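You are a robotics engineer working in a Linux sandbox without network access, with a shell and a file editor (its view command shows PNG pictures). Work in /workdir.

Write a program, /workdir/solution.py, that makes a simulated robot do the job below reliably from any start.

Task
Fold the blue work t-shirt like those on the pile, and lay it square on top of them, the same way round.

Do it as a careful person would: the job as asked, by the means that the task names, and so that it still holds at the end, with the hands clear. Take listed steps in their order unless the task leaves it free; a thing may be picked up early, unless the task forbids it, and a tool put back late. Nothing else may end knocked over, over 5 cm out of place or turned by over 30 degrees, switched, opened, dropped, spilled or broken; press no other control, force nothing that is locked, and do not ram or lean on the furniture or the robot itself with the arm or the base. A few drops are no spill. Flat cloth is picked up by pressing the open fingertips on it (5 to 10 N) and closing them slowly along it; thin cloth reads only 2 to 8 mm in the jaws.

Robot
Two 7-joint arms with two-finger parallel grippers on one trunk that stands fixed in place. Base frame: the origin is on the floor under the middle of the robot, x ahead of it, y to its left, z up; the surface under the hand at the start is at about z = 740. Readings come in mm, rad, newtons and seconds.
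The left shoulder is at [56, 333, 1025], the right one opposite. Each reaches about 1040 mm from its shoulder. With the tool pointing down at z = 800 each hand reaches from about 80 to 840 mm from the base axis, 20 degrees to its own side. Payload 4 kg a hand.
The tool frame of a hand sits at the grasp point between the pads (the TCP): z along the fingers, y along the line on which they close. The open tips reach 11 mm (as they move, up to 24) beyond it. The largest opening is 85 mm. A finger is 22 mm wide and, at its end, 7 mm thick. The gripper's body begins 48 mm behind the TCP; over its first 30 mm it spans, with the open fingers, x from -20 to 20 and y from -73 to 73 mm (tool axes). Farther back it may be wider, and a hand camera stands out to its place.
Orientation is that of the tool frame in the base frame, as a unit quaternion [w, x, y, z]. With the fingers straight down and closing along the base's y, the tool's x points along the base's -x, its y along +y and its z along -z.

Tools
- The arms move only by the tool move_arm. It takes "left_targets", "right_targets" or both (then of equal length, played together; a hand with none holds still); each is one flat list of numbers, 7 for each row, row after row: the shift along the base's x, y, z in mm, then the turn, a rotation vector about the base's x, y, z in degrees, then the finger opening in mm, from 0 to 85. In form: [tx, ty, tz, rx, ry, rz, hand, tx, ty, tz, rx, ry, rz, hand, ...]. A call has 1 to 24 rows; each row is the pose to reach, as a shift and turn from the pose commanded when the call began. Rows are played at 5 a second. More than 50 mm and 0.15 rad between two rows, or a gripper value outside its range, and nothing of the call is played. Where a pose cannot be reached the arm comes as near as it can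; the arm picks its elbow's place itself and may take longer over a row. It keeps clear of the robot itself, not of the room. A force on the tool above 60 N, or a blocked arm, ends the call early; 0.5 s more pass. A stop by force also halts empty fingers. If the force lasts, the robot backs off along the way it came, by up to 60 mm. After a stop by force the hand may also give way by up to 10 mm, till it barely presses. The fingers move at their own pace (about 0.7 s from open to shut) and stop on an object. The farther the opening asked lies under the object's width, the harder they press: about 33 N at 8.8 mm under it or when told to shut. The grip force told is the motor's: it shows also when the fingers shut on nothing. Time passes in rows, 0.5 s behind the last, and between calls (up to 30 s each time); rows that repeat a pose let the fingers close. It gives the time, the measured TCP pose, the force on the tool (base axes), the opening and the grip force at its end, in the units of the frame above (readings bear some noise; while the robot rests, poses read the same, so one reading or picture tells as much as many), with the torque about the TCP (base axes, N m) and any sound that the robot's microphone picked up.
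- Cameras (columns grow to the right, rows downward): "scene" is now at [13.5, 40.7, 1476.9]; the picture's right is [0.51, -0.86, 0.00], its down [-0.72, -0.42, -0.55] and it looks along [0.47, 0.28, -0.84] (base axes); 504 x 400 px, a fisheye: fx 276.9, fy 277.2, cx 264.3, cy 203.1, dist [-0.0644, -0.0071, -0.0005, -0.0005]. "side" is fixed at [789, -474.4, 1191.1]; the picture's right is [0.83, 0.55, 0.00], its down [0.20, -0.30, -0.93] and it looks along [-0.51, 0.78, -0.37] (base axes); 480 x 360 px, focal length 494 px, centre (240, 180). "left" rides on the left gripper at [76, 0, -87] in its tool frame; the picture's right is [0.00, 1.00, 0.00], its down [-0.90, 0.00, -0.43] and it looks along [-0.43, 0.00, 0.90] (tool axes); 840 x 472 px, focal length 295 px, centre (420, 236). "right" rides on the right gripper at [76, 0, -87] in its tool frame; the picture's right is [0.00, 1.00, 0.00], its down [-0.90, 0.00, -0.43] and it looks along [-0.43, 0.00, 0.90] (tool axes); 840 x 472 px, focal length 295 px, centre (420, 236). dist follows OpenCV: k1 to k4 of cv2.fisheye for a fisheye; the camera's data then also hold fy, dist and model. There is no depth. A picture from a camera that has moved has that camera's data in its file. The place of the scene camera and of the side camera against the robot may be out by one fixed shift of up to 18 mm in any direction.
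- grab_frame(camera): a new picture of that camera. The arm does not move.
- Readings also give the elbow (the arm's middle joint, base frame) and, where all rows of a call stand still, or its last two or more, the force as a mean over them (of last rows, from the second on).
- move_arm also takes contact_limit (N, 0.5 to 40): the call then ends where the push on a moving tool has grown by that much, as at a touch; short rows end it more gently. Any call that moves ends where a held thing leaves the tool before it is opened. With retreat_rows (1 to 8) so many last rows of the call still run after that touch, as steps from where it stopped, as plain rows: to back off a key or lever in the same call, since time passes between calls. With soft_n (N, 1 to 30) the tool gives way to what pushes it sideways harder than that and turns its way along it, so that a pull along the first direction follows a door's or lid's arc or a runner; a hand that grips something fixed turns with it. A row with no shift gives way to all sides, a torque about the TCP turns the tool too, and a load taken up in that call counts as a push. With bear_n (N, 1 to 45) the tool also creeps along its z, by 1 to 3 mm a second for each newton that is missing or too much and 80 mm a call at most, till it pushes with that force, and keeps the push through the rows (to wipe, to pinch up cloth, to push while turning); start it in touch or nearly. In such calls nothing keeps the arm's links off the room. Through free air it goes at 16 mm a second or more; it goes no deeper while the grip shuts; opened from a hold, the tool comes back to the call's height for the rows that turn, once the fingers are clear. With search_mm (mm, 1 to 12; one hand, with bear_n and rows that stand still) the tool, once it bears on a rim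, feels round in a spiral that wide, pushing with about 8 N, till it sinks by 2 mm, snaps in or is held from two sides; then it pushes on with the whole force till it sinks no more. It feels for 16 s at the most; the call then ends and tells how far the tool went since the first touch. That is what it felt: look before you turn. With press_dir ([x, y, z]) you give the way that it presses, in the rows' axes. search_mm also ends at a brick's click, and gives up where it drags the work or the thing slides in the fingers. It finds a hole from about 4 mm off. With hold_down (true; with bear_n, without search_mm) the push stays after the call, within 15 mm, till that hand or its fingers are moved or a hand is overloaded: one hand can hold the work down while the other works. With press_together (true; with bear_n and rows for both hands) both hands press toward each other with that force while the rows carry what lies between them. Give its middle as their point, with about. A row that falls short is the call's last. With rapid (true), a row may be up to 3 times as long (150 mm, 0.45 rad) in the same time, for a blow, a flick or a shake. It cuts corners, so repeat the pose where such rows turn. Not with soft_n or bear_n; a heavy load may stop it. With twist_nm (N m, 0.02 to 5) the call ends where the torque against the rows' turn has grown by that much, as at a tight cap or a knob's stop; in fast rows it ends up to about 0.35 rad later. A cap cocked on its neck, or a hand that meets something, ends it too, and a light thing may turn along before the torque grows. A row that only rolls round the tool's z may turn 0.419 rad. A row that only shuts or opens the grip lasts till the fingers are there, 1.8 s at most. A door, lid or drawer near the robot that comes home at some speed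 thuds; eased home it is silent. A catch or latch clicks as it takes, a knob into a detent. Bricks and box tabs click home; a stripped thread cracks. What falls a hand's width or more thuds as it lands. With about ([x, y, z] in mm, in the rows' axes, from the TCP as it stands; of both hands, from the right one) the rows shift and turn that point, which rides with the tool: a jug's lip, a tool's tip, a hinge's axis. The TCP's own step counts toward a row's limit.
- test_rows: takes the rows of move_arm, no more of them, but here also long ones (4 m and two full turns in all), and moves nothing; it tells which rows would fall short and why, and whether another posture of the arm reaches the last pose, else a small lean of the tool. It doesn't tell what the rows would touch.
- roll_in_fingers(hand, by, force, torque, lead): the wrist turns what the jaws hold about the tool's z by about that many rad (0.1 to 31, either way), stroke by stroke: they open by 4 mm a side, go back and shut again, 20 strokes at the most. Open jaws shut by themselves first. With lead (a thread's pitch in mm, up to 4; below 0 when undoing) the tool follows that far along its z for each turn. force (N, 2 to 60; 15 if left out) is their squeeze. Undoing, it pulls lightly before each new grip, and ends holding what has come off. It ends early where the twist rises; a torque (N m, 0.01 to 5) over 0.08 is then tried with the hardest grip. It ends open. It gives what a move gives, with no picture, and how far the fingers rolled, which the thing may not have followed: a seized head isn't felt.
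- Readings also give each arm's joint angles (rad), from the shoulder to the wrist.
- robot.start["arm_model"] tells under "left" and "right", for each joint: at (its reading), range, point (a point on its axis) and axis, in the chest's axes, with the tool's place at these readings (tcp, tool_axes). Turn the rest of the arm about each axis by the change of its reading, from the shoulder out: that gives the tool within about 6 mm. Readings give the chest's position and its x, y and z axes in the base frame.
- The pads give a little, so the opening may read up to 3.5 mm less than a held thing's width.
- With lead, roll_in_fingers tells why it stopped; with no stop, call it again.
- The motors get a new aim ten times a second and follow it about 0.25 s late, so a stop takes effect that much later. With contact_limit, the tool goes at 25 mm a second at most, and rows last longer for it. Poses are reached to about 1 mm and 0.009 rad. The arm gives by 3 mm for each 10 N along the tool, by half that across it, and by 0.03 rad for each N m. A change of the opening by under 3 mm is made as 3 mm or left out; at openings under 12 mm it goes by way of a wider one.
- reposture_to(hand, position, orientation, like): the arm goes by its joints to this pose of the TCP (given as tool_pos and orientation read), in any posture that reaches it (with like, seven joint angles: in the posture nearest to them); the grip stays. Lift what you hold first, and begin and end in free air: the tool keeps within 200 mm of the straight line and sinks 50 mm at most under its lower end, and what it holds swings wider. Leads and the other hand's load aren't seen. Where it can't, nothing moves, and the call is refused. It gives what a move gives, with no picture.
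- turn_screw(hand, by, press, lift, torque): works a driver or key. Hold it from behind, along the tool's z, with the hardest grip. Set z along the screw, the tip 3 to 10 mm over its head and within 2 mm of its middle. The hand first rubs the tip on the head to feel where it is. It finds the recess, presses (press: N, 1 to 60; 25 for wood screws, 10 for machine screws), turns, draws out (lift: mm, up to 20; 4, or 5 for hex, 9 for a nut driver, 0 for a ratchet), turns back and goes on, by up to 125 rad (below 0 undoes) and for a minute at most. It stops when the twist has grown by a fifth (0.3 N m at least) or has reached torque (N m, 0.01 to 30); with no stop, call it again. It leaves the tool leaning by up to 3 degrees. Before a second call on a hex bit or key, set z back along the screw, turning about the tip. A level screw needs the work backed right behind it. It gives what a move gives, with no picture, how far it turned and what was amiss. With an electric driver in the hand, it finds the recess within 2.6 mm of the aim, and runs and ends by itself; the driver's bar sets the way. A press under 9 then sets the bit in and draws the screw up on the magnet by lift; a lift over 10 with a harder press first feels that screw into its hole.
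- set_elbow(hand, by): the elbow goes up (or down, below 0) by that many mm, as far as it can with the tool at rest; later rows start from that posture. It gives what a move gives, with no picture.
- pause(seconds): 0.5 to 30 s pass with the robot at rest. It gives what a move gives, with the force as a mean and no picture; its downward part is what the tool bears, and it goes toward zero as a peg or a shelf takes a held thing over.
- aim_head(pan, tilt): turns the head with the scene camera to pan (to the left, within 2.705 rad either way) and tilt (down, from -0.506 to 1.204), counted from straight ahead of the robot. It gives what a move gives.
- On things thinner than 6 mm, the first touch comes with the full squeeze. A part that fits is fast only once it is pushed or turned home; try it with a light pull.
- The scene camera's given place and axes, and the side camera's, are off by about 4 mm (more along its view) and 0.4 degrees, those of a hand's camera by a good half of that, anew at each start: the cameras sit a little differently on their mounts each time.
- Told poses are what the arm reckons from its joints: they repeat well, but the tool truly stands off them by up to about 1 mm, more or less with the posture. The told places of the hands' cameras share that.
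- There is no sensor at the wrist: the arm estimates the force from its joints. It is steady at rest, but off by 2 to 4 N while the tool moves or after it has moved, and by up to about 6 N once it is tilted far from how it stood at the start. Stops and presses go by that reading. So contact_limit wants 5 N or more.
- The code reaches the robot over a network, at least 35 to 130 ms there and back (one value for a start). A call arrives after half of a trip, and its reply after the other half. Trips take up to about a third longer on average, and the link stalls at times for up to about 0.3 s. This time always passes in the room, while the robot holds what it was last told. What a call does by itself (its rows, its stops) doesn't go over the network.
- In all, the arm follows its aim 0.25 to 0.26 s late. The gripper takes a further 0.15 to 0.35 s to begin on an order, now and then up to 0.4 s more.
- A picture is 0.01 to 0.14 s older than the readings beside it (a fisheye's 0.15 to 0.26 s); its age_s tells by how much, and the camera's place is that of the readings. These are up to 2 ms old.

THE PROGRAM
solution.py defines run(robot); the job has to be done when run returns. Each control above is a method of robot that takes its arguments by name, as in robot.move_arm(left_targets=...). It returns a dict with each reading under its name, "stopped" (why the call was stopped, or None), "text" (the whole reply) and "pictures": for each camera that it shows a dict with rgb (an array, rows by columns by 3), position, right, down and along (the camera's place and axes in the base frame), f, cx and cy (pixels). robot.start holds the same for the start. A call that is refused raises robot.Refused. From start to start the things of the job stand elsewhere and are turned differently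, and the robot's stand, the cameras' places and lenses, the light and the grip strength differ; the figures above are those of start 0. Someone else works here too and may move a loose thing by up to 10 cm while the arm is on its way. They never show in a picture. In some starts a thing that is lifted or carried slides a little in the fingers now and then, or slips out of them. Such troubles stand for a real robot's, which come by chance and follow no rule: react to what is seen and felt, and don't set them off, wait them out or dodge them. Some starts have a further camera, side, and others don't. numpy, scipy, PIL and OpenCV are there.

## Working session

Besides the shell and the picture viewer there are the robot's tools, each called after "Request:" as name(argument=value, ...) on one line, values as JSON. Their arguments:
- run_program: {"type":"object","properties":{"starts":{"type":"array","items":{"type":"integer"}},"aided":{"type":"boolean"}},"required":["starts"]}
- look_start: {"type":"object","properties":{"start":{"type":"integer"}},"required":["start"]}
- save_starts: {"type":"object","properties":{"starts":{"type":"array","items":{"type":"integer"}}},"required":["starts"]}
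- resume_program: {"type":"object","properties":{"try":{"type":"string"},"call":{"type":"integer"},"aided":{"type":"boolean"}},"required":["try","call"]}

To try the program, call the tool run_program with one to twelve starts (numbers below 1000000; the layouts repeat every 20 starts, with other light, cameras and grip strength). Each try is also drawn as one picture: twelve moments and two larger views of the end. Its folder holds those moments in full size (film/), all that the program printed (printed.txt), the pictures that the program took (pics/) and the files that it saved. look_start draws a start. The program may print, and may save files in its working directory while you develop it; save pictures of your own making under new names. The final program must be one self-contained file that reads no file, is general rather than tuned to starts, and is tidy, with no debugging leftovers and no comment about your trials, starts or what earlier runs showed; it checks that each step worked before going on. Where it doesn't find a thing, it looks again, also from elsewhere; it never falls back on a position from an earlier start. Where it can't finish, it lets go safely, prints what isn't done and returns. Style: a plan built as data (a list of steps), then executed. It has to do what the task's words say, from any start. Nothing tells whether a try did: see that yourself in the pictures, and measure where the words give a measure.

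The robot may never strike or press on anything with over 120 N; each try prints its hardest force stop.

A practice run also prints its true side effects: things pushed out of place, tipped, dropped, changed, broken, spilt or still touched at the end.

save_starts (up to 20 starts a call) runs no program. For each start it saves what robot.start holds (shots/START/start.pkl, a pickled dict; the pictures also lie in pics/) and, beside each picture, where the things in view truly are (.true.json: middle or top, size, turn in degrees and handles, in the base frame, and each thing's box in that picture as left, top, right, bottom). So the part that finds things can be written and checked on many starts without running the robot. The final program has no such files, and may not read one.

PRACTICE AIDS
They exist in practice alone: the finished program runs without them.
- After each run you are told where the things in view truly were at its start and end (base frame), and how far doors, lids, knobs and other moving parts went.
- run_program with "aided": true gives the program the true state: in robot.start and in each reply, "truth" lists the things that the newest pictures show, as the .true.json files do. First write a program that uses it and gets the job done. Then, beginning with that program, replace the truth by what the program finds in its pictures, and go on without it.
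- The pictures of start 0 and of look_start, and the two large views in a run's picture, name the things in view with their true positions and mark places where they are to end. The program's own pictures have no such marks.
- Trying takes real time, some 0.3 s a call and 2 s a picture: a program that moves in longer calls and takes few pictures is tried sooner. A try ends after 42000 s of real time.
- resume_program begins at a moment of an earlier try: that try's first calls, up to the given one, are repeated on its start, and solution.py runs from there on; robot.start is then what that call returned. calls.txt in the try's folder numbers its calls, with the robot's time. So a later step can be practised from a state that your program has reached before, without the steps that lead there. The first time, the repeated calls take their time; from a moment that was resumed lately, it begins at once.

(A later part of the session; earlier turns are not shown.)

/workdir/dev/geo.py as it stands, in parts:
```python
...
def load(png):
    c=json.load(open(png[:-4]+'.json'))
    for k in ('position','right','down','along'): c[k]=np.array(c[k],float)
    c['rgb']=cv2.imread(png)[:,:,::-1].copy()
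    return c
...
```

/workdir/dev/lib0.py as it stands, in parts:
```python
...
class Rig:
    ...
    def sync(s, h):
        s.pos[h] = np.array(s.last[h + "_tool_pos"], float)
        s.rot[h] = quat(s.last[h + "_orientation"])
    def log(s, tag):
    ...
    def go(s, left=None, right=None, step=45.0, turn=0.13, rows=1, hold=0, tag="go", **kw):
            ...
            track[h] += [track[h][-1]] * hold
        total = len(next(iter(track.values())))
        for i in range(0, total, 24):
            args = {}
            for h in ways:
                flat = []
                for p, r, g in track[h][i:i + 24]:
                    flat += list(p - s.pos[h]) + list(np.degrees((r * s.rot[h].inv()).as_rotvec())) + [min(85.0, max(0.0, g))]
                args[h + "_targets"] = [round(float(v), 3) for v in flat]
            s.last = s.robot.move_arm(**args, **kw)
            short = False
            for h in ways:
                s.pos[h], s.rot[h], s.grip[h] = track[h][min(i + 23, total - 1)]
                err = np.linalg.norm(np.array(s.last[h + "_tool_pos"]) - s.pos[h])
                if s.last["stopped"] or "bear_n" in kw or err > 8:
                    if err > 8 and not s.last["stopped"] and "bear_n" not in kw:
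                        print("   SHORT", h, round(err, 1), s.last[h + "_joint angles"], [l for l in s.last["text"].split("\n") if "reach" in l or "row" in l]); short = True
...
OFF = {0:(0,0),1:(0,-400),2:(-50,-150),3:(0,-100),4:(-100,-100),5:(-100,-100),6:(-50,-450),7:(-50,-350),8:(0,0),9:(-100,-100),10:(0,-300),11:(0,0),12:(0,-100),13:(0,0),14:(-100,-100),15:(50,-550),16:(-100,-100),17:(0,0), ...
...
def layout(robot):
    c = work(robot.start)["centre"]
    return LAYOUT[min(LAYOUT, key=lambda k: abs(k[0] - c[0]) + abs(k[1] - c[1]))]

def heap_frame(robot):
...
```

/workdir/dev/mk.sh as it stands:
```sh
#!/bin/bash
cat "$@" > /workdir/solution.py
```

View /workdir/v/m.png

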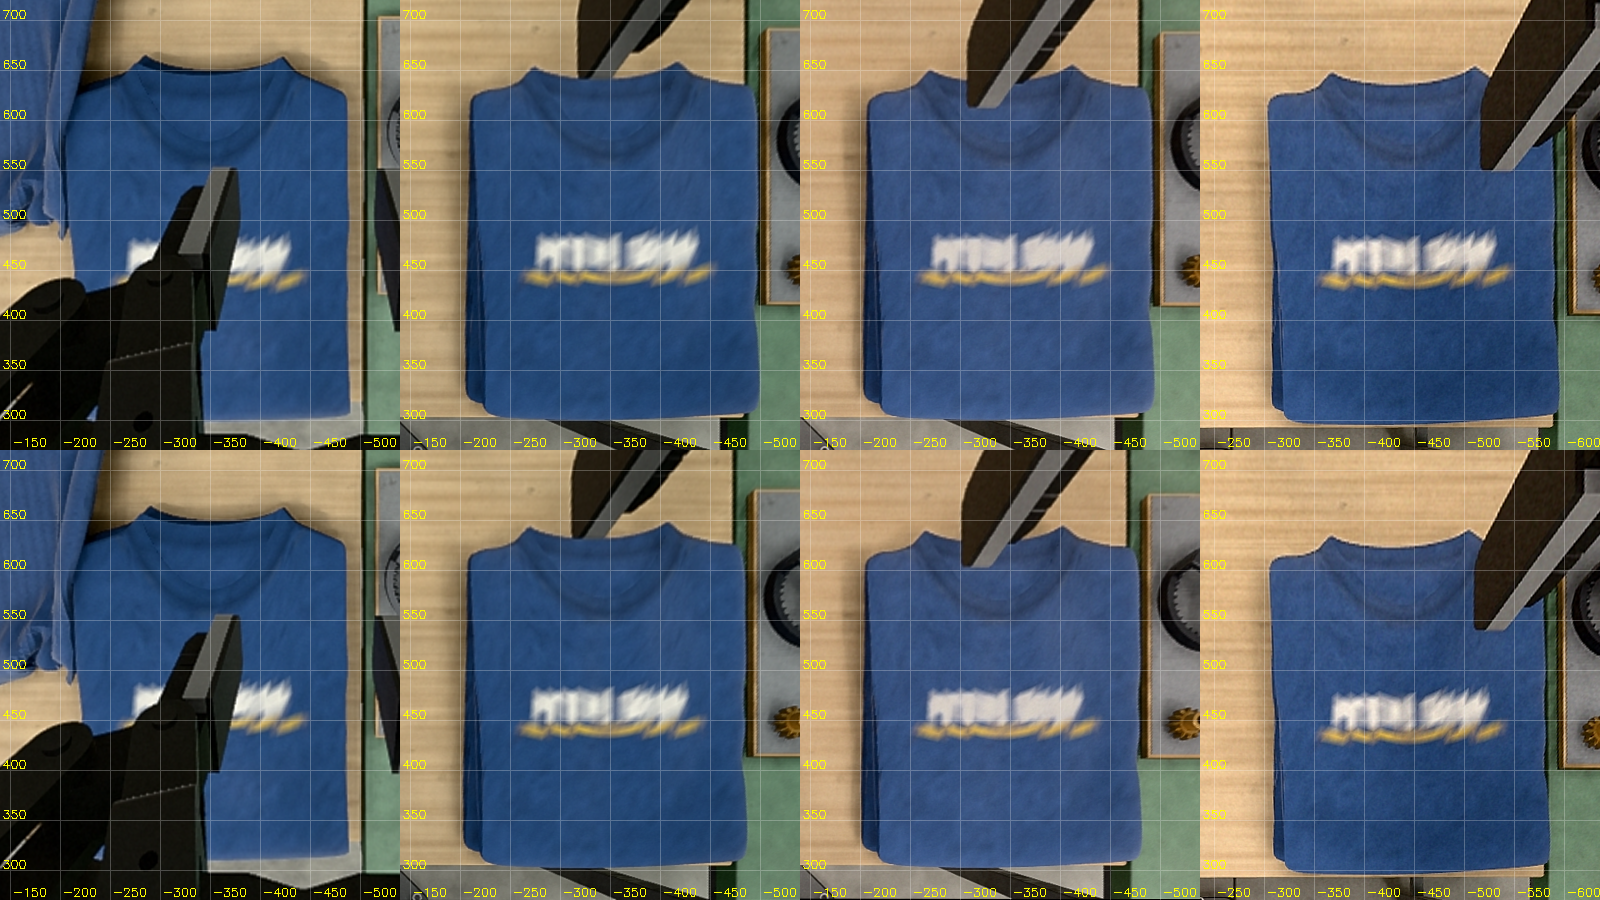

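```bash
cd /workdir/dev; cat > lib1.py <<'EOF'
import time, builtins
import numpy as np
import cv2
from scipy.spatial.transform import Rotation as Rot
_LOG = open("log.txt", "w")
def print(*a, **k):
    builtins.print(*a, file=_LOG, flush=True)

HANDS = ("left", "right")
SIDE = {"left": 1, "right": -1}
SHOULDER = {"left": np.array([60.0, 330, 1025]), "right": np.array([60.0, -330, 1025])}
UPPER, FORE, TOOL = 421.0, 314.0, 310.0
BASE = Rot.from_quat([1, 0, 0, 0])

def P(xy, z):
    return np.array([xy[0], xy[1], z], float)

def quat(q):
    return Rot.from_quat([q[1], q[2], q[3], q[0]])

def bearing(h, p):
    d = np.asarray(p)[:2] - SHOULDER[h][:2]
    return np.degrees(np.arctan2(d[1], d[0]))

def lean(h, p, span=700.0):
    d = np.asarray(p) - SHOULDER[h]
    t = np.radians(np.arange(-40, 100, 0.25))
    r, z = np.hypot(d[0], d[1]) - TOOL * np.sin(t), d[2] + TOOL * np.cos(t)
    n = np.hypot(r, z)
    fore = np.arctan2(z, r) - np.arccos(np.clip((n * n + FORE ** 2 - UPPER ** 2) / (2 * n * FORE), -1, 1))
    bend = fore - (t - np.pi / 2)
    cost = 0.05 * np.abs(np.degrees(t)) + np.maximum(n - span, 0) + np.maximum(300 - n, 0) + 300 * np.maximum(np.abs(bend) - 1.8, 0)
    return np.degrees(t[np.argmin(cost)])

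def attitude(h, p, psi, extra=0.0):
    b = np.radians(bearing(h, p))
    t = np.radians(lean(h, p) + extra)
    return Rot.from_rotvec(t * np.array([np.sin(b), -np.cos(b), 0])) * Rot.from_euler("z", psi, degrees=True) * BASE

class Rig:
    def __init__(s, robot):
        s.robot = robot
        s.last = robot.start
        s.pos, s.rot, s.grip, s.psi, s.extra = {}, {}, {}, {}, {}
        for h in HANDS:
            s.sync(h)
            w = s.last[h + "_grip_width"]
            s.grip[h] = 0.0 if w < 20 and s.last[h + "_finger_force"] > 5 else min(85.0, w)
            z = s.rot[h].apply([0, 0, 1])
            ax = np.cross(z, [0, 0, -1])
            un = Rot.from_rotvec(ax / (np.linalg.norm(ax) + 1e-9) * np.arccos(np.clip(-z[2], -1, 1)))
            x = (un * s.rot[h]).apply([1, 0, 0])
            s.psi[h] = np.degrees(np.arctan2(x[1], x[0]))
            s.extra[h] = 0.0
        s.t0 = time.time()
    def sync(s, h):
        s.pos[h] = np.array(s.last[h + "_tool_pos"], float)
        s.rot[h] = quat(s.last[h + "_orientation"])
    def log(s, tag):
        r = s.last
        print(f"[{tag}] real {time.time()-s.t0:.0f} t {r['t']:.1f} {(r['stopped'] or '')[:75]}", *(f"| {h[0]} {np.round(r[h+'_tool_pos']).astype(int).tolist()} F {r[h+'_wrist_force']} w {r[h+'_grip_width']} g {r[h+'_finger_force']}" for h in HANDS))
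    def truth(s):
        for t in s.last.get("truth", []) or []:
            if "work" in t["name"]:
                print("   truth", {k: np.round(v).astype(int).tolist() if k != "lies_open" else v for k, v in t.items() if k not in ("name", "box", "corners")})
                return t
    def go(s, left=None, right=None, step=45.0, turn=0.135, hold=0, tag="go", **kw):
        """left/right: waypoint or list of waypoints (pos, psi, grip[, extra lean]); None keeps."""
        ways = {h: (w if isinstance(w, list) else [w]) for h, w in (("left", left), ("right", right)) if w is not None}
        n = max(len(w) for w in ways.values())
        cur = {h: np.r_[s.pos[h], s.psi[h], s.grip[h], s.extra[h]] for h in ways}
        rot = {h: s.rot[h] for h in ways}
        track = {h: [] for h in ways}
        for i in range(n):
            nxt = {}
            for h, w in ways.items():
                v = cur[h].copy()
                for k, x in zip((slice(0, 3), 3, 4, 5), w[min(i, len(w) - 1)]):
                    if x is not None:
                        v[k] = x
                nxt[h] = v
            off = {h: (rot[h] * attitude(h, cur[h][:3], cur[h][3], cur[h][5]).inv()).as_rotvec() for h in ways}
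            us = np.linspace(0, 1, 61)
            def at(h, u):
                v = cur[h] + u * (nxt[h] - cur[h])
                return v, Rot.from_rotvec((1 - u) * off[h]) * attitude(h, v[:3], v[3], v[5])
            cost = np.zeros(60)
            for h in ways:
                rs = Rot.concatenate([at(h, u)[1] for u in us])
                cost = np.maximum(cost, np.maximum((rs[1:] * rs[:-1].inv()).magnitude() / turn, np.linalg.norm(nxt[h][:3] - cur[h][:3]) / 60 / step))
            acc = np.r_[0, np.cumsum(cost + 1e-6)]
            k = max(1, int(np.ceil(acc[-1] - 1e-3)))
            for u in np.interp(np.arange(1, k + 1) / k * acc[-1], acc, us):
                for h in ways:
                    track[h].append(at(h, u))
            cur = nxt
            rot = {h: track[h][-1][1] for h in ways}
        for h in ways:
            track[h] += [track[h][-1]] * hold
        total = len(next(iter(track.values())))
        for i in range(0, total, 24):
            args = {}
            for h in ways:
                flat = []
                for v, r in track[h][i:i + 24]:
                    flat += list(v[:3] - s.pos[h]) + list(np.degrees((r * s.rot[h].inv()).as_rotvec())) + [min(85.0, max(0.0, v[4]))]
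                args[h + "_targets"] = [round(float(v), 3) for v in flat]
            s.last = s.robot.move_arm(**args, **kw)
            short = False
            for h in ways:
                v, r = track[h][min(i + 23, total - 1)]
                s.pos[h], s.psi[h], s.grip[h], s.extra[h], s.rot[h] = v[:3], v[3], v[4], v[5], r
                err = np.linalg.norm(np.array(s.last[h + "_tool_pos"]) - s.pos[h])
                if s.last["stopped"] or "bear_n" in kw or err > 10:
                    if err > 10 and not s.last["stopped"] and "bear_n" not in kw:
                        print("   SHORT", h, round(err, 1), s.last[h + "_joint angles"], [l for l in s.last["text"].split("\n") if "reach" in l or "row" in l]); short = True
                    s.sync(h)
            s.log(tag)
            if short:
                raise RuntimeError("short")
            if s.last["stopped"]:
                break
        return s.last
    def fingers(s, hands, w, **kw):
        s.last = s.robot.move_arm(**{h + "_targets": [0, 0, 0, 0, 0, 0, w] for h in hands}, **kw)
        for h in hands:
            s.grip[h] = w
            if kw: s.sync(h)
        s.log("fingers")
    def post(s, h, p, psi):
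        x, y, z, w = attitude(h, p, psi).as_quat()
        s.last = s.robot.reposture_to(hand=h, position=[float(v) for v in p], orientation=[w, x, y, z], like=[0, 0.4, 0, 1.4, 0, 1.3, 0])
        s.sync(h); s.psi[h] = psi; s.log("post")
    def pic(s, cam):
        r = s.robot.grab_frame(camera=cam)
        s.last = {**s.last, **r}
        return r["pictures"][cam]
    def head(s, pan, tilt):
        s.last = s.robot.aim_head(pan=pan, tilt=tilt)
    def pinch(s, spots, w=36, z=740, force=6, high=60):
        """spots: hand -> (xy, psi)."""
        s.go(**{h: [(P(xy, z + 24 + high), psi, w), (P(xy, z + 27), psi, w)] for h, (xy, psi) in spots.items()}, tag="down")
        s.fingers(spots, 0, bear_n=force)

EOF
sed -n '/^LAYOUT/,/^def ori/p' lib0.py | head -n -1 >> lib1.py
cat > e4.py <<'EOF'

def open_by_sleeves(g, robot, yc, x0):
    f, ang = heap_frame(robot)
    a, b = f(515, 165), f(458, -38)
    g.head(0, 0.55)
    g.post("left", g.pos["left"], 0); g.post("right", g.pos["right"], 0)
    g.go(left=(P(a, 920), 0, 40), right=(P(b, 920), 0, 40))
    g.pinch({"left": (a, 0), "right": (b, 0)}, 40)
    w = 290
    x = x0 + 60
    g.go(left=[(P(a, 950),), ([x + 40, yc + w - 60, 1200],), ([x, yc + w, 1330],), ([x, yc + w, 1250],), ([x + 330, yc + w, 990],)],
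         right=[(P(b, 950),), ([x + 40, yc - w + 60, 1200],), ([x, yc - w, 1330],), ([x, yc - w, 1250],), ([x + 330, yc - w, 990],)], tag="lay1")
    g.go(left=([x + 350, yc + w - 40, 860],), right=([x + 350, yc - w + 40, 860],))
    g.fingers(HANDS, 40)

def run(robot):
    g = Rig(robot)
    k = layout(robot)
    dx, dy = OFF[k]
    yc, x0 = 110 + dy, 300 + dx
    open_by_sleeves(g, robot, yc, x0)
    g.go(left=([x0 + 130, yc + 200, 1000],), right=([x0 + 130, yc - 200, 1000],))
    g.head(0.0, 0.95)
    g.pic("left"); g.pic("right"); g.pic("scene"); t = g.truth()
    b, a = [np.array(c[:2]) for c in t["own_corners"][:2]]
    psi = {0: 0, 8: 90, 11: 0, 13: 90, 17: 0, 12: 90}[k]
    a += [18, -18]; b += [18, 18]
    g.pinch({"left": (a, -psi), "right": (b, psi)}, 36)
    w = 200
    yc = 50 + dy
    x = x0 + {0: 20, 8: 20, 11: -60, 13: -60, 17: 100, 12: 100}[k]
    g.go(left=[(P(a + [60, 0], 950),), ([x0 + 200, yc + w, 1250],), ([x0 + 150, yc + w, 1500],)], right=[(P(b + [60, 0], 950),), ([x0 + 200, yc - w, 1250],), ([x0 + 150, yc - w, 1500],)], hold=3)
    g.head(0.0, 0.45)
    g.pic("scene"); g.truth(); g.pic("side")
    z = 1400 if x > x0 else 1200
    g.go(left=[([x, yc + w, 1480],), ([x, yc + w, z],), ([x0 + 250, yc + w, 1130],), ([x0 + 520, yc + w, 860],), ([x0 + 620, yc + w, 780],)],
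         right=[([x, yc - w, 1480],), ([x, yc - w, z],), ([x0 + 250, yc - w, 1130],), ([x0 + 520, yc - w, 860],), ([x0 + 620, yc - w, 780],)], tag="lay2")
    g.fingers(HANDS, 40)
    g.go(left=[([x0 + 600, yc + w, 880],), ([x0 + 200, yc + 250, 1150], 0)], right=[([x0 + 600, yc - w, 880],), ([x0 + 200, yc - 250, 1150], 0)])
    g.head(0.0, 0.95)
    g.pic("left"); g.pic("right"); g.pic("scene"); t = g.truth()
EOF
./mk.sh lib1.py e4.py; cat > dry.py <<'EOF'
import sys,pickle,runpy,numpy as np,json,glob,os
from scipy.spatial.transform import Rotation as Rot
class Fake:
    class Refused(Exception): pass
    def __init__(s,k):
        s.start=pickle.load(open(f'/workdir/shots/{k}/start.pkl','rb'))
        s.start['truth']=json.load(open(f'/workdir/shots/{k}/pics/000_scene.true.json'))['things']
        s.st=dict(s.start)
    def move_arm(s,**kw):
        for h in('left','right'):
            if h+'_targets' in kw:
                r=np.array(kw[h+'_targets']).reshape(-1,7);assert len(r)<=24
                a=np.vstack([np.zeros(7),r]);m=3 if kw.get('rapid') else 1
                assert np.linalg.norm(np.diff(a[:,:3],axis=0),axis=1).max()<=50*m,'step'
                R=Rot.from_rotvec(a[:,3:6],degrees=True);assert (R[1:]*R[:-1].inv()).magnitude().max()<=0.15*m,'turn'
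                s.st[h+'_tool_pos']=list(np.array(s.st[h+'_tool_pos'])+r[-1,:3]);n=len(r)
                q=s.st[h+'_orientation'];q=(R[-1]*Rot.from_quat(list(q[1:])+[q[0]])).as_quat();s.st[h+'_orientation']=[q[3],*q[:3]]
        s.st['t']+=n*0.2+0.6
        return dict(s.st)
    def reposture_to(s,hand,position,orientation,like=None):
        s.st[hand+'_tool_pos']=position;s.st[hand+'_orientation']=orientation;return dict(s.st)
    def __getattr__(s,n): return lambda **k: dict(s.st)
os.makedirs('/tmp/dry',exist_ok=True);os.chdir('/tmp/dry')
for k in sys.argv[1:]:
    f=Fake(int(k));runpy.run_path('/workdir/solution.py')['run'](f);print(k,'ok',f.st['t'])
EOF
time python3 dry.py 0 8 11 12
```

```text
0 ok 34.800000000000004
8 ok 35.4
11 ok 36.0
12 ok 34.800000000000004
real	0m1.951s
user	0m1.854s
sys	0m0.103s
```

```bash
cd /workdir; cat dev/lib1.py; echo ------; cat dev/e4.py; ls runs
```

```text
import time, builtins
import numpy as np
import cv2
from scipy.spatial.transform import Rotation as Rot
_LOG = open("log.txt", "w")
def print(*a, **k):
    builtins.print(*a, file=_LOG, flush=True)

HANDS = ("left", "right")
SIDE = {"left": 1, "right": -1}
SHOULDER = {"left": np.array([60.0, 330, 1025]), "right": np.array([60.0, -330, 1025])}
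UPPER, FORE, TOOL = 421.0, 314.0, 310.0
BASE = Rot.from_quat([1, 0, 0, 0])

def P(xy, z):
    return np.array([xy[0], xy[1], z], float)

def quat(q):
    return Rot.from_quat([q[1], q[2], q[3], q[0]])

def bearing(h, p):
    d = np.asarray(p)[:2] - SHOULDER[h][:2]
    return np.degrees(np.arctan2(d[1], d[0]))

def lean(h, p, span=700.0):
    d = np.asarray(p) - SHOULDER[h]
    t = np.radians(np.arange(-40, 100, 0.25))
    r, z = np.hypot(d[0], d[1]) - TOOL * np.sin(t), d[2] + TOOL * np.cos(t)
    n = np.hypot(r, z)
    fore = np.arctan2(z, r) - np.arccos(np.clip((n * n + FORE ** 2 - UPPER ** 2) / (2 * n * FORE), -1, 1))
    bend = fore - (t - np.pi / 2)
    cost = 0.05 * np.abs(np.degrees(t)) + np.maximum(n - span, 0) + np.maximum(300 - n, 0) + 300 * np.maximum(np.abs(bend) - 1.8, 0)
    return np.degrees(t[np.argmin(cost)])

def attitude(h, p, psi, extra=0.0):
    b = np.radians(bearing(h, p))
    t = np.radians(lean(h, p) + extra)
    return Rot.from_rotvec(t * np.array([np.sin(b), -np.cos(b), 0])) * Rot.from_euler("z", psi, degrees=True) * BASE

class Rig:
    def __init__(s, robot):
        s.robot = robot
        s.last = robot.start
        s.pos, s.rot, s.grip, s.psi, s.extra = {}, {}, {}, {}, {}
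        for h in HANDS:
            s.sync(h)
            w = s.last[h + "_grip_width"]
            s.grip[h] = 0.0 if w < 20 and s.last[h + "_finger_force"] > 5 else min(85.0, w)
            z = s.rot[h].apply([0, 0, 1])
            ax = np.cross(z, [0, 0, -1])
            un = Rot.from_rotvec(ax / (np.linalg.norm(ax) + 1e-9) * np.arccos(np.clip(-z[2], -1, 1)))
            x = (un * s.rot[h]).apply([1, 0, 0])
            s.psi[h] = np.degrees(np.arctan2(x[1], x[0]))
            s.extra[h] = 0.0
        s.t0 = time.time()
    def sync(s, h):
        s.pos[h] = np.array(s.last[h + "_tool_pos"], float)
        s.rot[h] = quat(s.last[h + "_orientation"])
    def log(s, tag):
        r = s.last
        print(f"[{tag}] real {time.time()-s.t0:.0f} t {r['t']:.1f} {(r['stopped'] or '')[:75]}", *(f"| {h[0]} {np.round(r[h+'_tool_pos']).astype(int).tolist()} F {r[h+'_wrist_force']} w {r[h+'_grip_width']} g {r[h+'_finger_force']}" for h in HANDS))
    def truth(s):
        for t in s.last.get("truth", []) or []:
            if "work" in t["name"]:
                print("   truth", {k: np.round(v).astype(int).tolist() if k != "lies_open" else v for k, v in t.items() if k not in ("name", "box", "corners")})
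                return t
    def go(s, left=None, right=None, step=45.0, turn=0.135, hold=0, tag="go", **kw):
        """left/right: waypoint or list of waypoints (pos, psi, grip[, extra lean]); None keeps."""
        ways = {h: (w if isinstance(w, list) else [w]) for h, w in (("left", left), ("right", right)) if w is not None}
        n = max(len(w) for w in ways.values())
        cur = {h: np.r_[s.pos[h], s.psi[h], s.grip[h], s.extra[h]] for h in ways}
        rot = {h: s.rot[h] for h in ways}
        track = {h: [] for h in ways}
        for i in range(n):
            nxt = {}
            for h, w in ways.items():
                v = cur[h].copy()
                for k, x in zip((slice(0, 3), 3, 4, 5), w[min(i, len(w) - 1)]):
                    if x is not None:
                        v[k] = x
                nxt[h] = v
            off = {h: (rot[h] * attitude(h, cur[h][:3], cur[h][3], cur[h][5]).inv()).as_rotvec() for h in ways}
            us = np.linspace(0, 1, 61)
            def at(h, u):
                v = cur[h] + u * (nxt[h] - cur[h])
                return v, Rot.from_rotvec((1 - u) * off[h]) * attitude(h, v[:3], v[3], v[5])
            cost = np.zeros(60)
            for h in ways:
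                rs = Rot.concatenate([at(h, u)[1] for u in us])
                cost = np.maximum(cost, np.maximum((rs[1:] * rs[:-1].inv()).magnitude() / turn, np.linalg.norm(nxt[h][:3] - cur[h][:3]) / 60 / step))
            acc = np.r_[0, np.cumsum(cost + 1e-6)]
            k = max(1, int(np.ceil(acc[-1] - 1e-3)))
            for u in np.interp(np.arange(1, k + 1) / k * acc[-1], acc, us):
                for h in ways:
                    track[h].append(at(h, u))
            cur = nxt
            rot = {h: track[h][-1][1] for h in ways}
        for h in ways:
            track[h] += [track[h][-1]] * hold
        total = len(next(iter(track.values())))
        for i in range(0, total, 24):
            args = {}
            for h in ways:
                flat = []
                for v, r in track[h][i:i + 24]:
                    flat += list(v[:3] - s.pos[h]) + list(np.degrees((r * s.rot[h].inv()).as_rotvec())) + [min(85.0, max(0.0, v[4]))]
                args[h + "_targets"] = [round(float(v), 3) for v in flat]
            s.last = s.robot.move_arm(**args, **kw)
            short = False
            for h in ways:
                v, r = track[h][min(i + 23, total - 1)]
                s.pos[h], s.psi[h], s.grip[h], s.extra[h], s.rot[h] = v[:3], v[3], v[4], v[5], r
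                err = np.linalg.norm(np.array(s.last[h + "_tool_pos"]) - s.pos[h])
                if s.last["stopped"] or "bear_n" in kw or err > 10:
                    if err > 10 and not s.last["stopped"] and "bear_n" not in kw:
                        print("   SHORT", h, round(err, 1), s.last[h + "_joint angles"], [l for l in s.last["text"].split("\n") if "reach" in l or "row" in l]); short = True
                    s.sync(h)
            s.log(tag)
            if short:
                raise RuntimeError("short")
            if s.last["stopped"]:
                break
        return s.last
    def fingers(s, hands, w, **kw):
        s.last = s.robot.move_arm(**{h + "_targets": [0, 0, 0, 0, 0, 0, w] for h in hands}, **kw)
        for h in hands:
            s.grip[h] = w
            if kw: s.sync(h)
        s.log("fingers")
    def post(s, h, p, psi):
        x, y, z, w = attitude(h, p, psi).as_quat()
        s.last = s.robot.reposture_to(hand=h, position=[float(v) for v in p], orientation=[w, x, y, z], like=[0, 0.4, 0, 1.4, 0, 1.3, 0])
        s.sync(h); s.psi[h] = psi; s.log("post")
    def pic(s, cam):
        r = s.robot.grab_frame(camera=cam)
        s.last = {**s.last, **r}
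        return r["pictures"][cam]
    def head(s, pan, tilt):
        s.last = s.robot.aim_head(pan=pan, tilt=tilt)
    def pinch(s, spots, w=36, z=740, force=6, high=60):
        """spots: hand -> (xy, psi)."""
        s.go(**{h: [(P(xy, z + 24 + high), psi, w), (P(xy, z + 27), psi, w)] for h, (xy, psi) in spots.items()}, tag="down")
        s.fingers(spots, 0, bear_n=force)

LAYOUT = {(571,43):0,(607,-282):1,(539,-83):2,(559,-32):3,(431,-20):4,(483,57):5,(579,-406):6,(539,-268):7,(603,128):8,(423,28):9,(555,-187):10,(570,46):11,(497,15):12,(595,124):13,(448,8):14,(611,-512):15,(532,34):16,(537,92):17,(492,-369):18,(469,-403):19}
OFF = {0:(0,0),1:(0,-400),2:(-50,-150),3:(0,-100),4:(-100,-100),5:(-100,-100),6:(-50,-450),7:(-50,-350),8:(0,0),9:(-100,-100),10:(0,-300),11:(0,0),12:(0,-100),13:(0,0),14:(-100,-100),15:(50,-550),16:(-100,-100),17:(0,0),18:(-100,-400),19:(-100,-450)}

def work(r):
    return [t for t in r["truth"] if "work" in t["name"]][0]

def layout(robot):
    c = work(robot.start)["centre"]
    return LAYOUT[min(LAYOUT, key=lambda k: abs(k[0] - c[0]) + abs(k[1] - c[1]))]

def heap_frame(robot):
    t = work(robot.start)
    A = np.array([[466, 22], [571, 77], [502, 172], [513, -3], [696, 124]], float)
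    B = np.array(t["own_corners"] + [t["neck"]])[:, :2]
    a = (A - A.mean(0)) @ [1, 1j]; b = (B - B.mean(0)) @ [1, 1j]
    ang = np.angle((b * a.conj()).sum())
    def f(x, y):
        z = (complex(x, y) - A.mean(0) @ [1, 1j]) * np.exp(1j * ang) + B.mean(0) @ [1, 1j]
        return np.array([z.real, z.imag])
    return f, np.degrees(ang)

------

def open_by_sleeves(g, robot, yc, x0):
    f, ang = heap_frame(robot)
    a, b = f(515, 165), f(458, -38)
    g.head(0, 0.55)
    g.post("left", g.pos["left"], 0); g.post("right", g.pos["right"], 0)
    g.go(left=(P(a, 920), 0, 40), right=(P(b, 920), 0, 40))
    g.pinch({"left": (a, 0), "right": (b, 0)}, 40)
    w = 290
    x = x0 + 60
    g.go(left=[(P(a, 950),), ([x + 40, yc + w - 60, 1200],), ([x, yc + w, 1330],), ([x, yc + w, 1250],), ([x + 330, yc + w, 990],)],
         right=[(P(b, 950),), ([x + 40, yc - w + 60, 1200],), ([x, yc - w, 1330],), ([x, yc - w, 1250],), ([x + 330, yc - w, 990],)], tag="lay1")
    g.go(left=([x + 350, yc + w - 40, 860],), right=([x + 350, yc - w + 40, 860],))
    g.fingers(HANDS, 40)

def run(robot):
    g = Rig(robot)
    k = layout(robot)
    dx, dy = OFF[k]
    yc, x0 = 110 + dy, 300 + dx
    open_by_sleeves(g, robot, yc, x0)
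    g.go(left=([x0 + 130, yc + 200, 1000],), right=([x0 + 130, yc - 200, 1000],))
    g.head(0.0, 0.95)
    g.pic("left"); g.pic("right"); g.pic("scene"); t = g.truth()
    b, a = [np.array(c[:2]) for c in t["own_corners"][:2]]
    psi = {0: 0, 8: 90, 11: 0, 13: 90, 17: 0, 12: 90}[k]
    a += [18, -18]; b += [18, 18]
    g.pinch({"left": (a, -psi), "right": (b, psi)}, 36)
    w = 200
    yc = 50 + dy
    x = x0 + {0: 20, 8: 20, 11: -60, 13: -60, 17: 100, 12: 100}[k]
    g.go(left=[(P(a + [60, 0], 950),), ([x0 + 200, yc + w, 1250],), ([x0 + 150, yc + w, 1500],)], right=[(P(b + [60, 0], 950),), ([x0 + 200, yc - w, 1250],), ([x0 + 150, yc - w, 1500],)], hold=3)
    g.head(0.0, 0.45)
    g.pic("scene"); g.truth(); g.pic("side")
    z = 1400 if x > x0 else 1200
    g.go(left=[([x, yc + w, 1480],), ([x, yc + w, z],), ([x0 + 250, yc + w, 1130],), ([x0 + 520, yc + w, 860],), ([x0 + 620, yc + w, 780],)],
         right=[([x, yc - w, 1480],), ([x, yc - w, z],), ([x0 + 250, yc - w, 1130],), ([x0 + 520, yc - w, 860],), ([x0 + 620, yc - w, 780],)], tag="lay2")
    g.fingers(HANDS, 40)
    g.go(left=[([x0 + 600, yc + w, 880],), ([x0 + 200, yc + 250, 1150], 0)], right=[([x0 + 600, yc - w, 880],), ([x0 + 200, yc - 250, 1150], 0)])
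    g.head(0.0, 0.95)
    g.pic("left"); g.pic("right"); g.pic("scene"); t = g.truth()
002_start0
003_start0
003_start12
003_start17
003_start3
004_start0
004_start11
004_start12
004_start13
004_start17
004_start3
004_start4
004_start8
005_start0
005_start11
005_start12
005_start13
005_start17
005_start8
```

Request:
run_program(starts=[0,8,11,13,17,12], aided=true)

```text
start 0: the program ran to its end; ended at 69 s after 29 calls; force stops 1, the hardest at 60 N; side effects: pot set leaflet was pushed out of place; picture: runs/006_start0/film.png
truly, at the start (base frame, mm): blue work t-shirt middle [571.0, 43.0, 777.0], its own corners (two of the hem, then the upper outer ends) [[466.0, 22.0, 742.0], [571.0, 77.0, 742.0], [502.0, 172.0, 741.0], [513.0, -3.0, 741.0]], the middle of its top edge [696.0, 124.0, 742.0], 14% lying open; folded blue t-shirt middle [481.0, -352.0, 769.0], turned -89.0 degrees; folded blue t-shirt middle [498.0, -347.0, 749.0], turned -91.0 degrees; red towel middle [482.0, 597.0, 767.0], its own corners [[453.0, 618.0, 745.0], [409.0, 495.0, 745.0], [559.0, 553.0, 768.0], [577.0, 715.0, 741.0]], 25% lying open; brush pot middle [636.0, 495.0, 765.0], turned -90.0 degrees; steel tray middle [447.0, 587.0, 752.0], turned -90.0 degrees
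truly, at the end (base frame, mm): blue work t-shirt middle [554.0, 229.0, 757.0], its own corners (two of the hem, then the upper outer ends) [[513.0, 318.0, 762.0], [874.0, 291.0, 759.0], [440.0, 281.0, 785.0], [333.0, 90.0, 741.0]], the middle of its top edge [396.0, 277.0, 742.0], 29% lying open; folded blue t-shirt middle [481.0, -353.0, 769.0], turned -89.0 degrees; folded blue t-shirt middle [498.0, -347.0, 749.0], turned -91.0 degrees; pot brush middle [699.0, 519.0, 802.0], turned -106.0 degrees

start 8: the program ran to its end; ended at 74 s after 29 calls; force stops 0; side effects: none; picture: runs/006_start8/film.png
truly, at the start (base frame, mm): blue work t-shirt middle [603.0, 128.0, 777.0], its own corners (two of the hem, then the upper outer ends) [[511.0, 75.0, 742.0], [593.0, 160.0, 742.0], [498.0, 229.0, 741.0], [563.0, 66.0, 741.0]], the middle of its top edge [697.0, 243.0, 742.0], 14% lying open; folded blue t-shirt middle [481.0, -352.0, 769.0], turned -89.0 degrees; folded blue t-shirt middle [498.0, -347.0, 749.0], turned -91.0 degrees; brush pot middle [636.0, 495.0, 765.0], turned -90.0 degrees; pot brush middle [734.0, 505.0, 802.0], turned -90.0 degrees
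truly, at the end (base frame, mm): blue work t-shirt middle [627.0, 75.0, 747.0], its own corners (two of the hem, then the upper outer ends) [[926.0, -168.0, 751.0], [856.0, 248.0, 769.0], [579.0, 307.0, 741.0], [447.0, -180.0, 746.0]], the middle of its top edge [334.0, 117.0, 742.0], 77% lying open; folded blue t-shirt middle [481.0, -352.0, 769.0], turned -89.0 degrees; folded blue t-shirt middle [498.0, -347.0, 749.0], turned -91.0 degrees

start 11: the program ran to its end; ended at 71 s after 29 calls; force stops 0; side effects: none; picture: runs/006_start11/film.png
truly, at the start (base frame, mm): blue work t-shirt middle [570.0, 46.0, 777.0], its own corners (two of the hem, then the upper outer ends) [[464.0, 48.0, 742.0], [578.0, 79.0, 742.0], [531.0, 187.0, 741.0], [503.0, 13.0, 741.0]], the middle of its top edge [709.0, 98.0, 742.0], 14% lying open; folded blue t-shirt middle [481.0, -352.0, 769.0], turned -89.0 degrees; folded blue t-shirt middle [498.0, -347.0, 749.0], turned -91.0 degrees; brush pot middle [636.0, 495.0, 765.0], turned -90.0 degrees; pot brush middle [734.0, 505.0, 802.0], turned -90.0 degrees; red towel middle [482.0, 597.0, 767.0], its own corners [[453.0, 618.0, 745.0], [409.0, 495.0, 745.0], [559.0, 553.0, 768.0], [577.0, 715.0, 741.0]], 25% lying open; steel tray middle [447.0, 587.0, 752.0], turned -90.0 degrees; pot strainer middle [620.0, 591.0, 760.0], turned -90.0 degrees; brush block middle [734.0, 505.0, 753.0], turned -90.0 degrees
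truly, at the end (base frame, mm): blue work t-shirt middle [647.0, 38.0, 745.0], its own corners (two of the hem, then the upper outer ends) [[903.0, -159.0, 747.0], [887.0, 269.0, 757.0], [428.0, 300.0, 758.0], [469.0, -183.0, 767.0]], the middle of its top edge [349.0, 18.0, 746.0], 81% lying open; folded blue t-shirt middle [481.0, -352.0, 769.0], turned -89.0 degrees; folded blue t-shirt middle [498.0, -347.0, 749.0], turned -91.0 degrees; pot brush middle [701.0, 518.0, 802.0], turned -106.0 degrees

start 13: the program ran to its end; ended at 79 s after 29 calls; force stops 0; side effects: none; picture: runs/006_start13/film.png
truly, at the start (base frame, mm): blue work t-shirt middle [595.0, 124.0, 777.0], its own corners (two of the hem, then the upper outer ends) [[521.0, 47.0, 742.0], [576.0, 152.0, 742.0], [465.0, 190.0, 741.0], [574.0, 53.0, 741.0]], the middle of its top edge [651.0, 261.0, 742.0], 14% lying open; brush pot middle [636.0, 495.0, 765.0], turned -90.0 degrees; folded blue t-shirt middle [481.0, -352.0, 769.0], turned -89.0 degrees; folded blue t-shirt middle [498.0, -347.0, 749.0], turned -91.0 degrees; pot brush middle [734.0, 505.0, 802.0], turned -90.0 degrees; red towel middle [482.0, 597.0, 767.0], its own corners [[453.0, 618.0, 745.0], [409.0, 495.0, 745.0], [559.0, 553.0, 768.0], [577.0, 715.0, 741.0]], 25% lying open
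truly, at the end (base frame, mm): blue work t-shirt middle [642.0, 102.0, 745.0], its own corners (two of the hem, then the upper outer ends) [[922.0, -169.0, 748.0], [915.0, 266.0, 745.0], [500.0, 366.0, 748.0], [432.0, -156.0, 757.0]], the middle of its top edge [346.0, 153.0, 743.0], 83% lying open; folded blue t-shirt middle [481.0, -352.0, 769.0], turned -89.0 degrees; folded blue t-shirt middle [498.0, -347.0, 749.0], turned -91.0 degrees

start 17: the program ran to its end; ended at 68 s after 28 calls; force stops 0; side effects: pot set leaflet was pushed out of place; picture: runs/006_start17/film.png
truly, at the start (base frame, mm): blue work t-shirt middle [537.0, 92.0, 777.0], its own corners (two of the hem, then the upper outer ends) [[431.0, 79.0, 742.0], [541.0, 125.0, 742.0], [480.0, 226.0, 741.0], [475.0, 50.0, 741.0]], the middle of its top edge [668.0, 161.0, 742.0], 14% lying open; folded blue t-shirt middle [481.0, -352.0, 769.0], turned -89.0 degrees; folded blue t-shirt middle [498.0, -347.0, 749.0], turned -91.0 degrees; brush pot middle [636.0, 495.0, 765.0], turned -90.0 degrees; pot brush middle [734.0, 505.0, 802.0], turned -90.0 degrees; red towel middle [482.0, 597.0, 767.0], its own corners [[453.0, 618.0, 745.0], [409.0, 495.0, 745.0], [559.0, 553.0, 768.0], [577.0, 715.0, 741.0]], 25% lying open; steel tray middle [447.0, 587.0, 752.0], turned -90.0 degrees
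truly, at the end (base frame, mm): blue work t-shirt middle [661.0, 56.0, 749.0], its own corners (two of the hem, then the upper outer ends) [[913.0, -150.0, 753.0], [857.0, 237.0, 768.0], [464.0, 257.0, 755.0], [495.0, -202.0, 755.0]], the middle of its top edge [412.0, 104.0, 745.0], 71% lying open; folded blue t-shirt middle [481.0, -355.0, 769.0], turned -88.0 degrees; folded blue t-shirt middle [498.0, -349.0, 749.0], turned -91.0 degrees; pot brush middle [699.0, 517.0, 802.0], turned -106.0 degrees

start 12: the program ran to its end; ended at 68 s after 28 calls; force stops 0; side effects: none; picture: runs/006_start12/film.png
truly, at the start (base frame, mm): blue work t-shirt middle [497.0, 15.0, 777.0], its own corners (two of the hem, then the upper outer ends) [[391.0, 18.0, 742.0], [505.0, 48.0, 742.0], [459.0, 156.0, 741.0], [430.0, -17.0, 741.0]], the middle of its top edge [637.0, 66.0, 742.0], 14% lying open; red towel middle [482.0, 497.0, 767.0], its own corners [[453.0, 518.0, 745.0], [409.0, 395.0, 745.0], [559.0, 453.0, 768.0], [577.0, 615.0, 741.0]], 25% lying open; brush pot middle [636.0, 395.0, 765.0], turned -90.0 degrees; steel tray middle [447.0, 487.0, 752.0], turned -90.0 degrees
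truly, at the end (base frame, mm): blue work t-shirt middle [630.0, -35.0, 749.0], its own corners (two of the hem, then the upper outer ends) [[927.0, -265.0, 750.0], [875.0, 169.0, 754.0], [446.0, 191.0, 753.0], [426.0, -258.0, 762.0]], the middle of its top edge [415.0, -24.0, 742.0], 74% lying open; folded blue t-shirt middle [481.0, -452.0, 769.0], turned -89.0 degrees; folded blue t-shirt middle [498.0, -447.0, 749.0], turned -91.0 degrees
```

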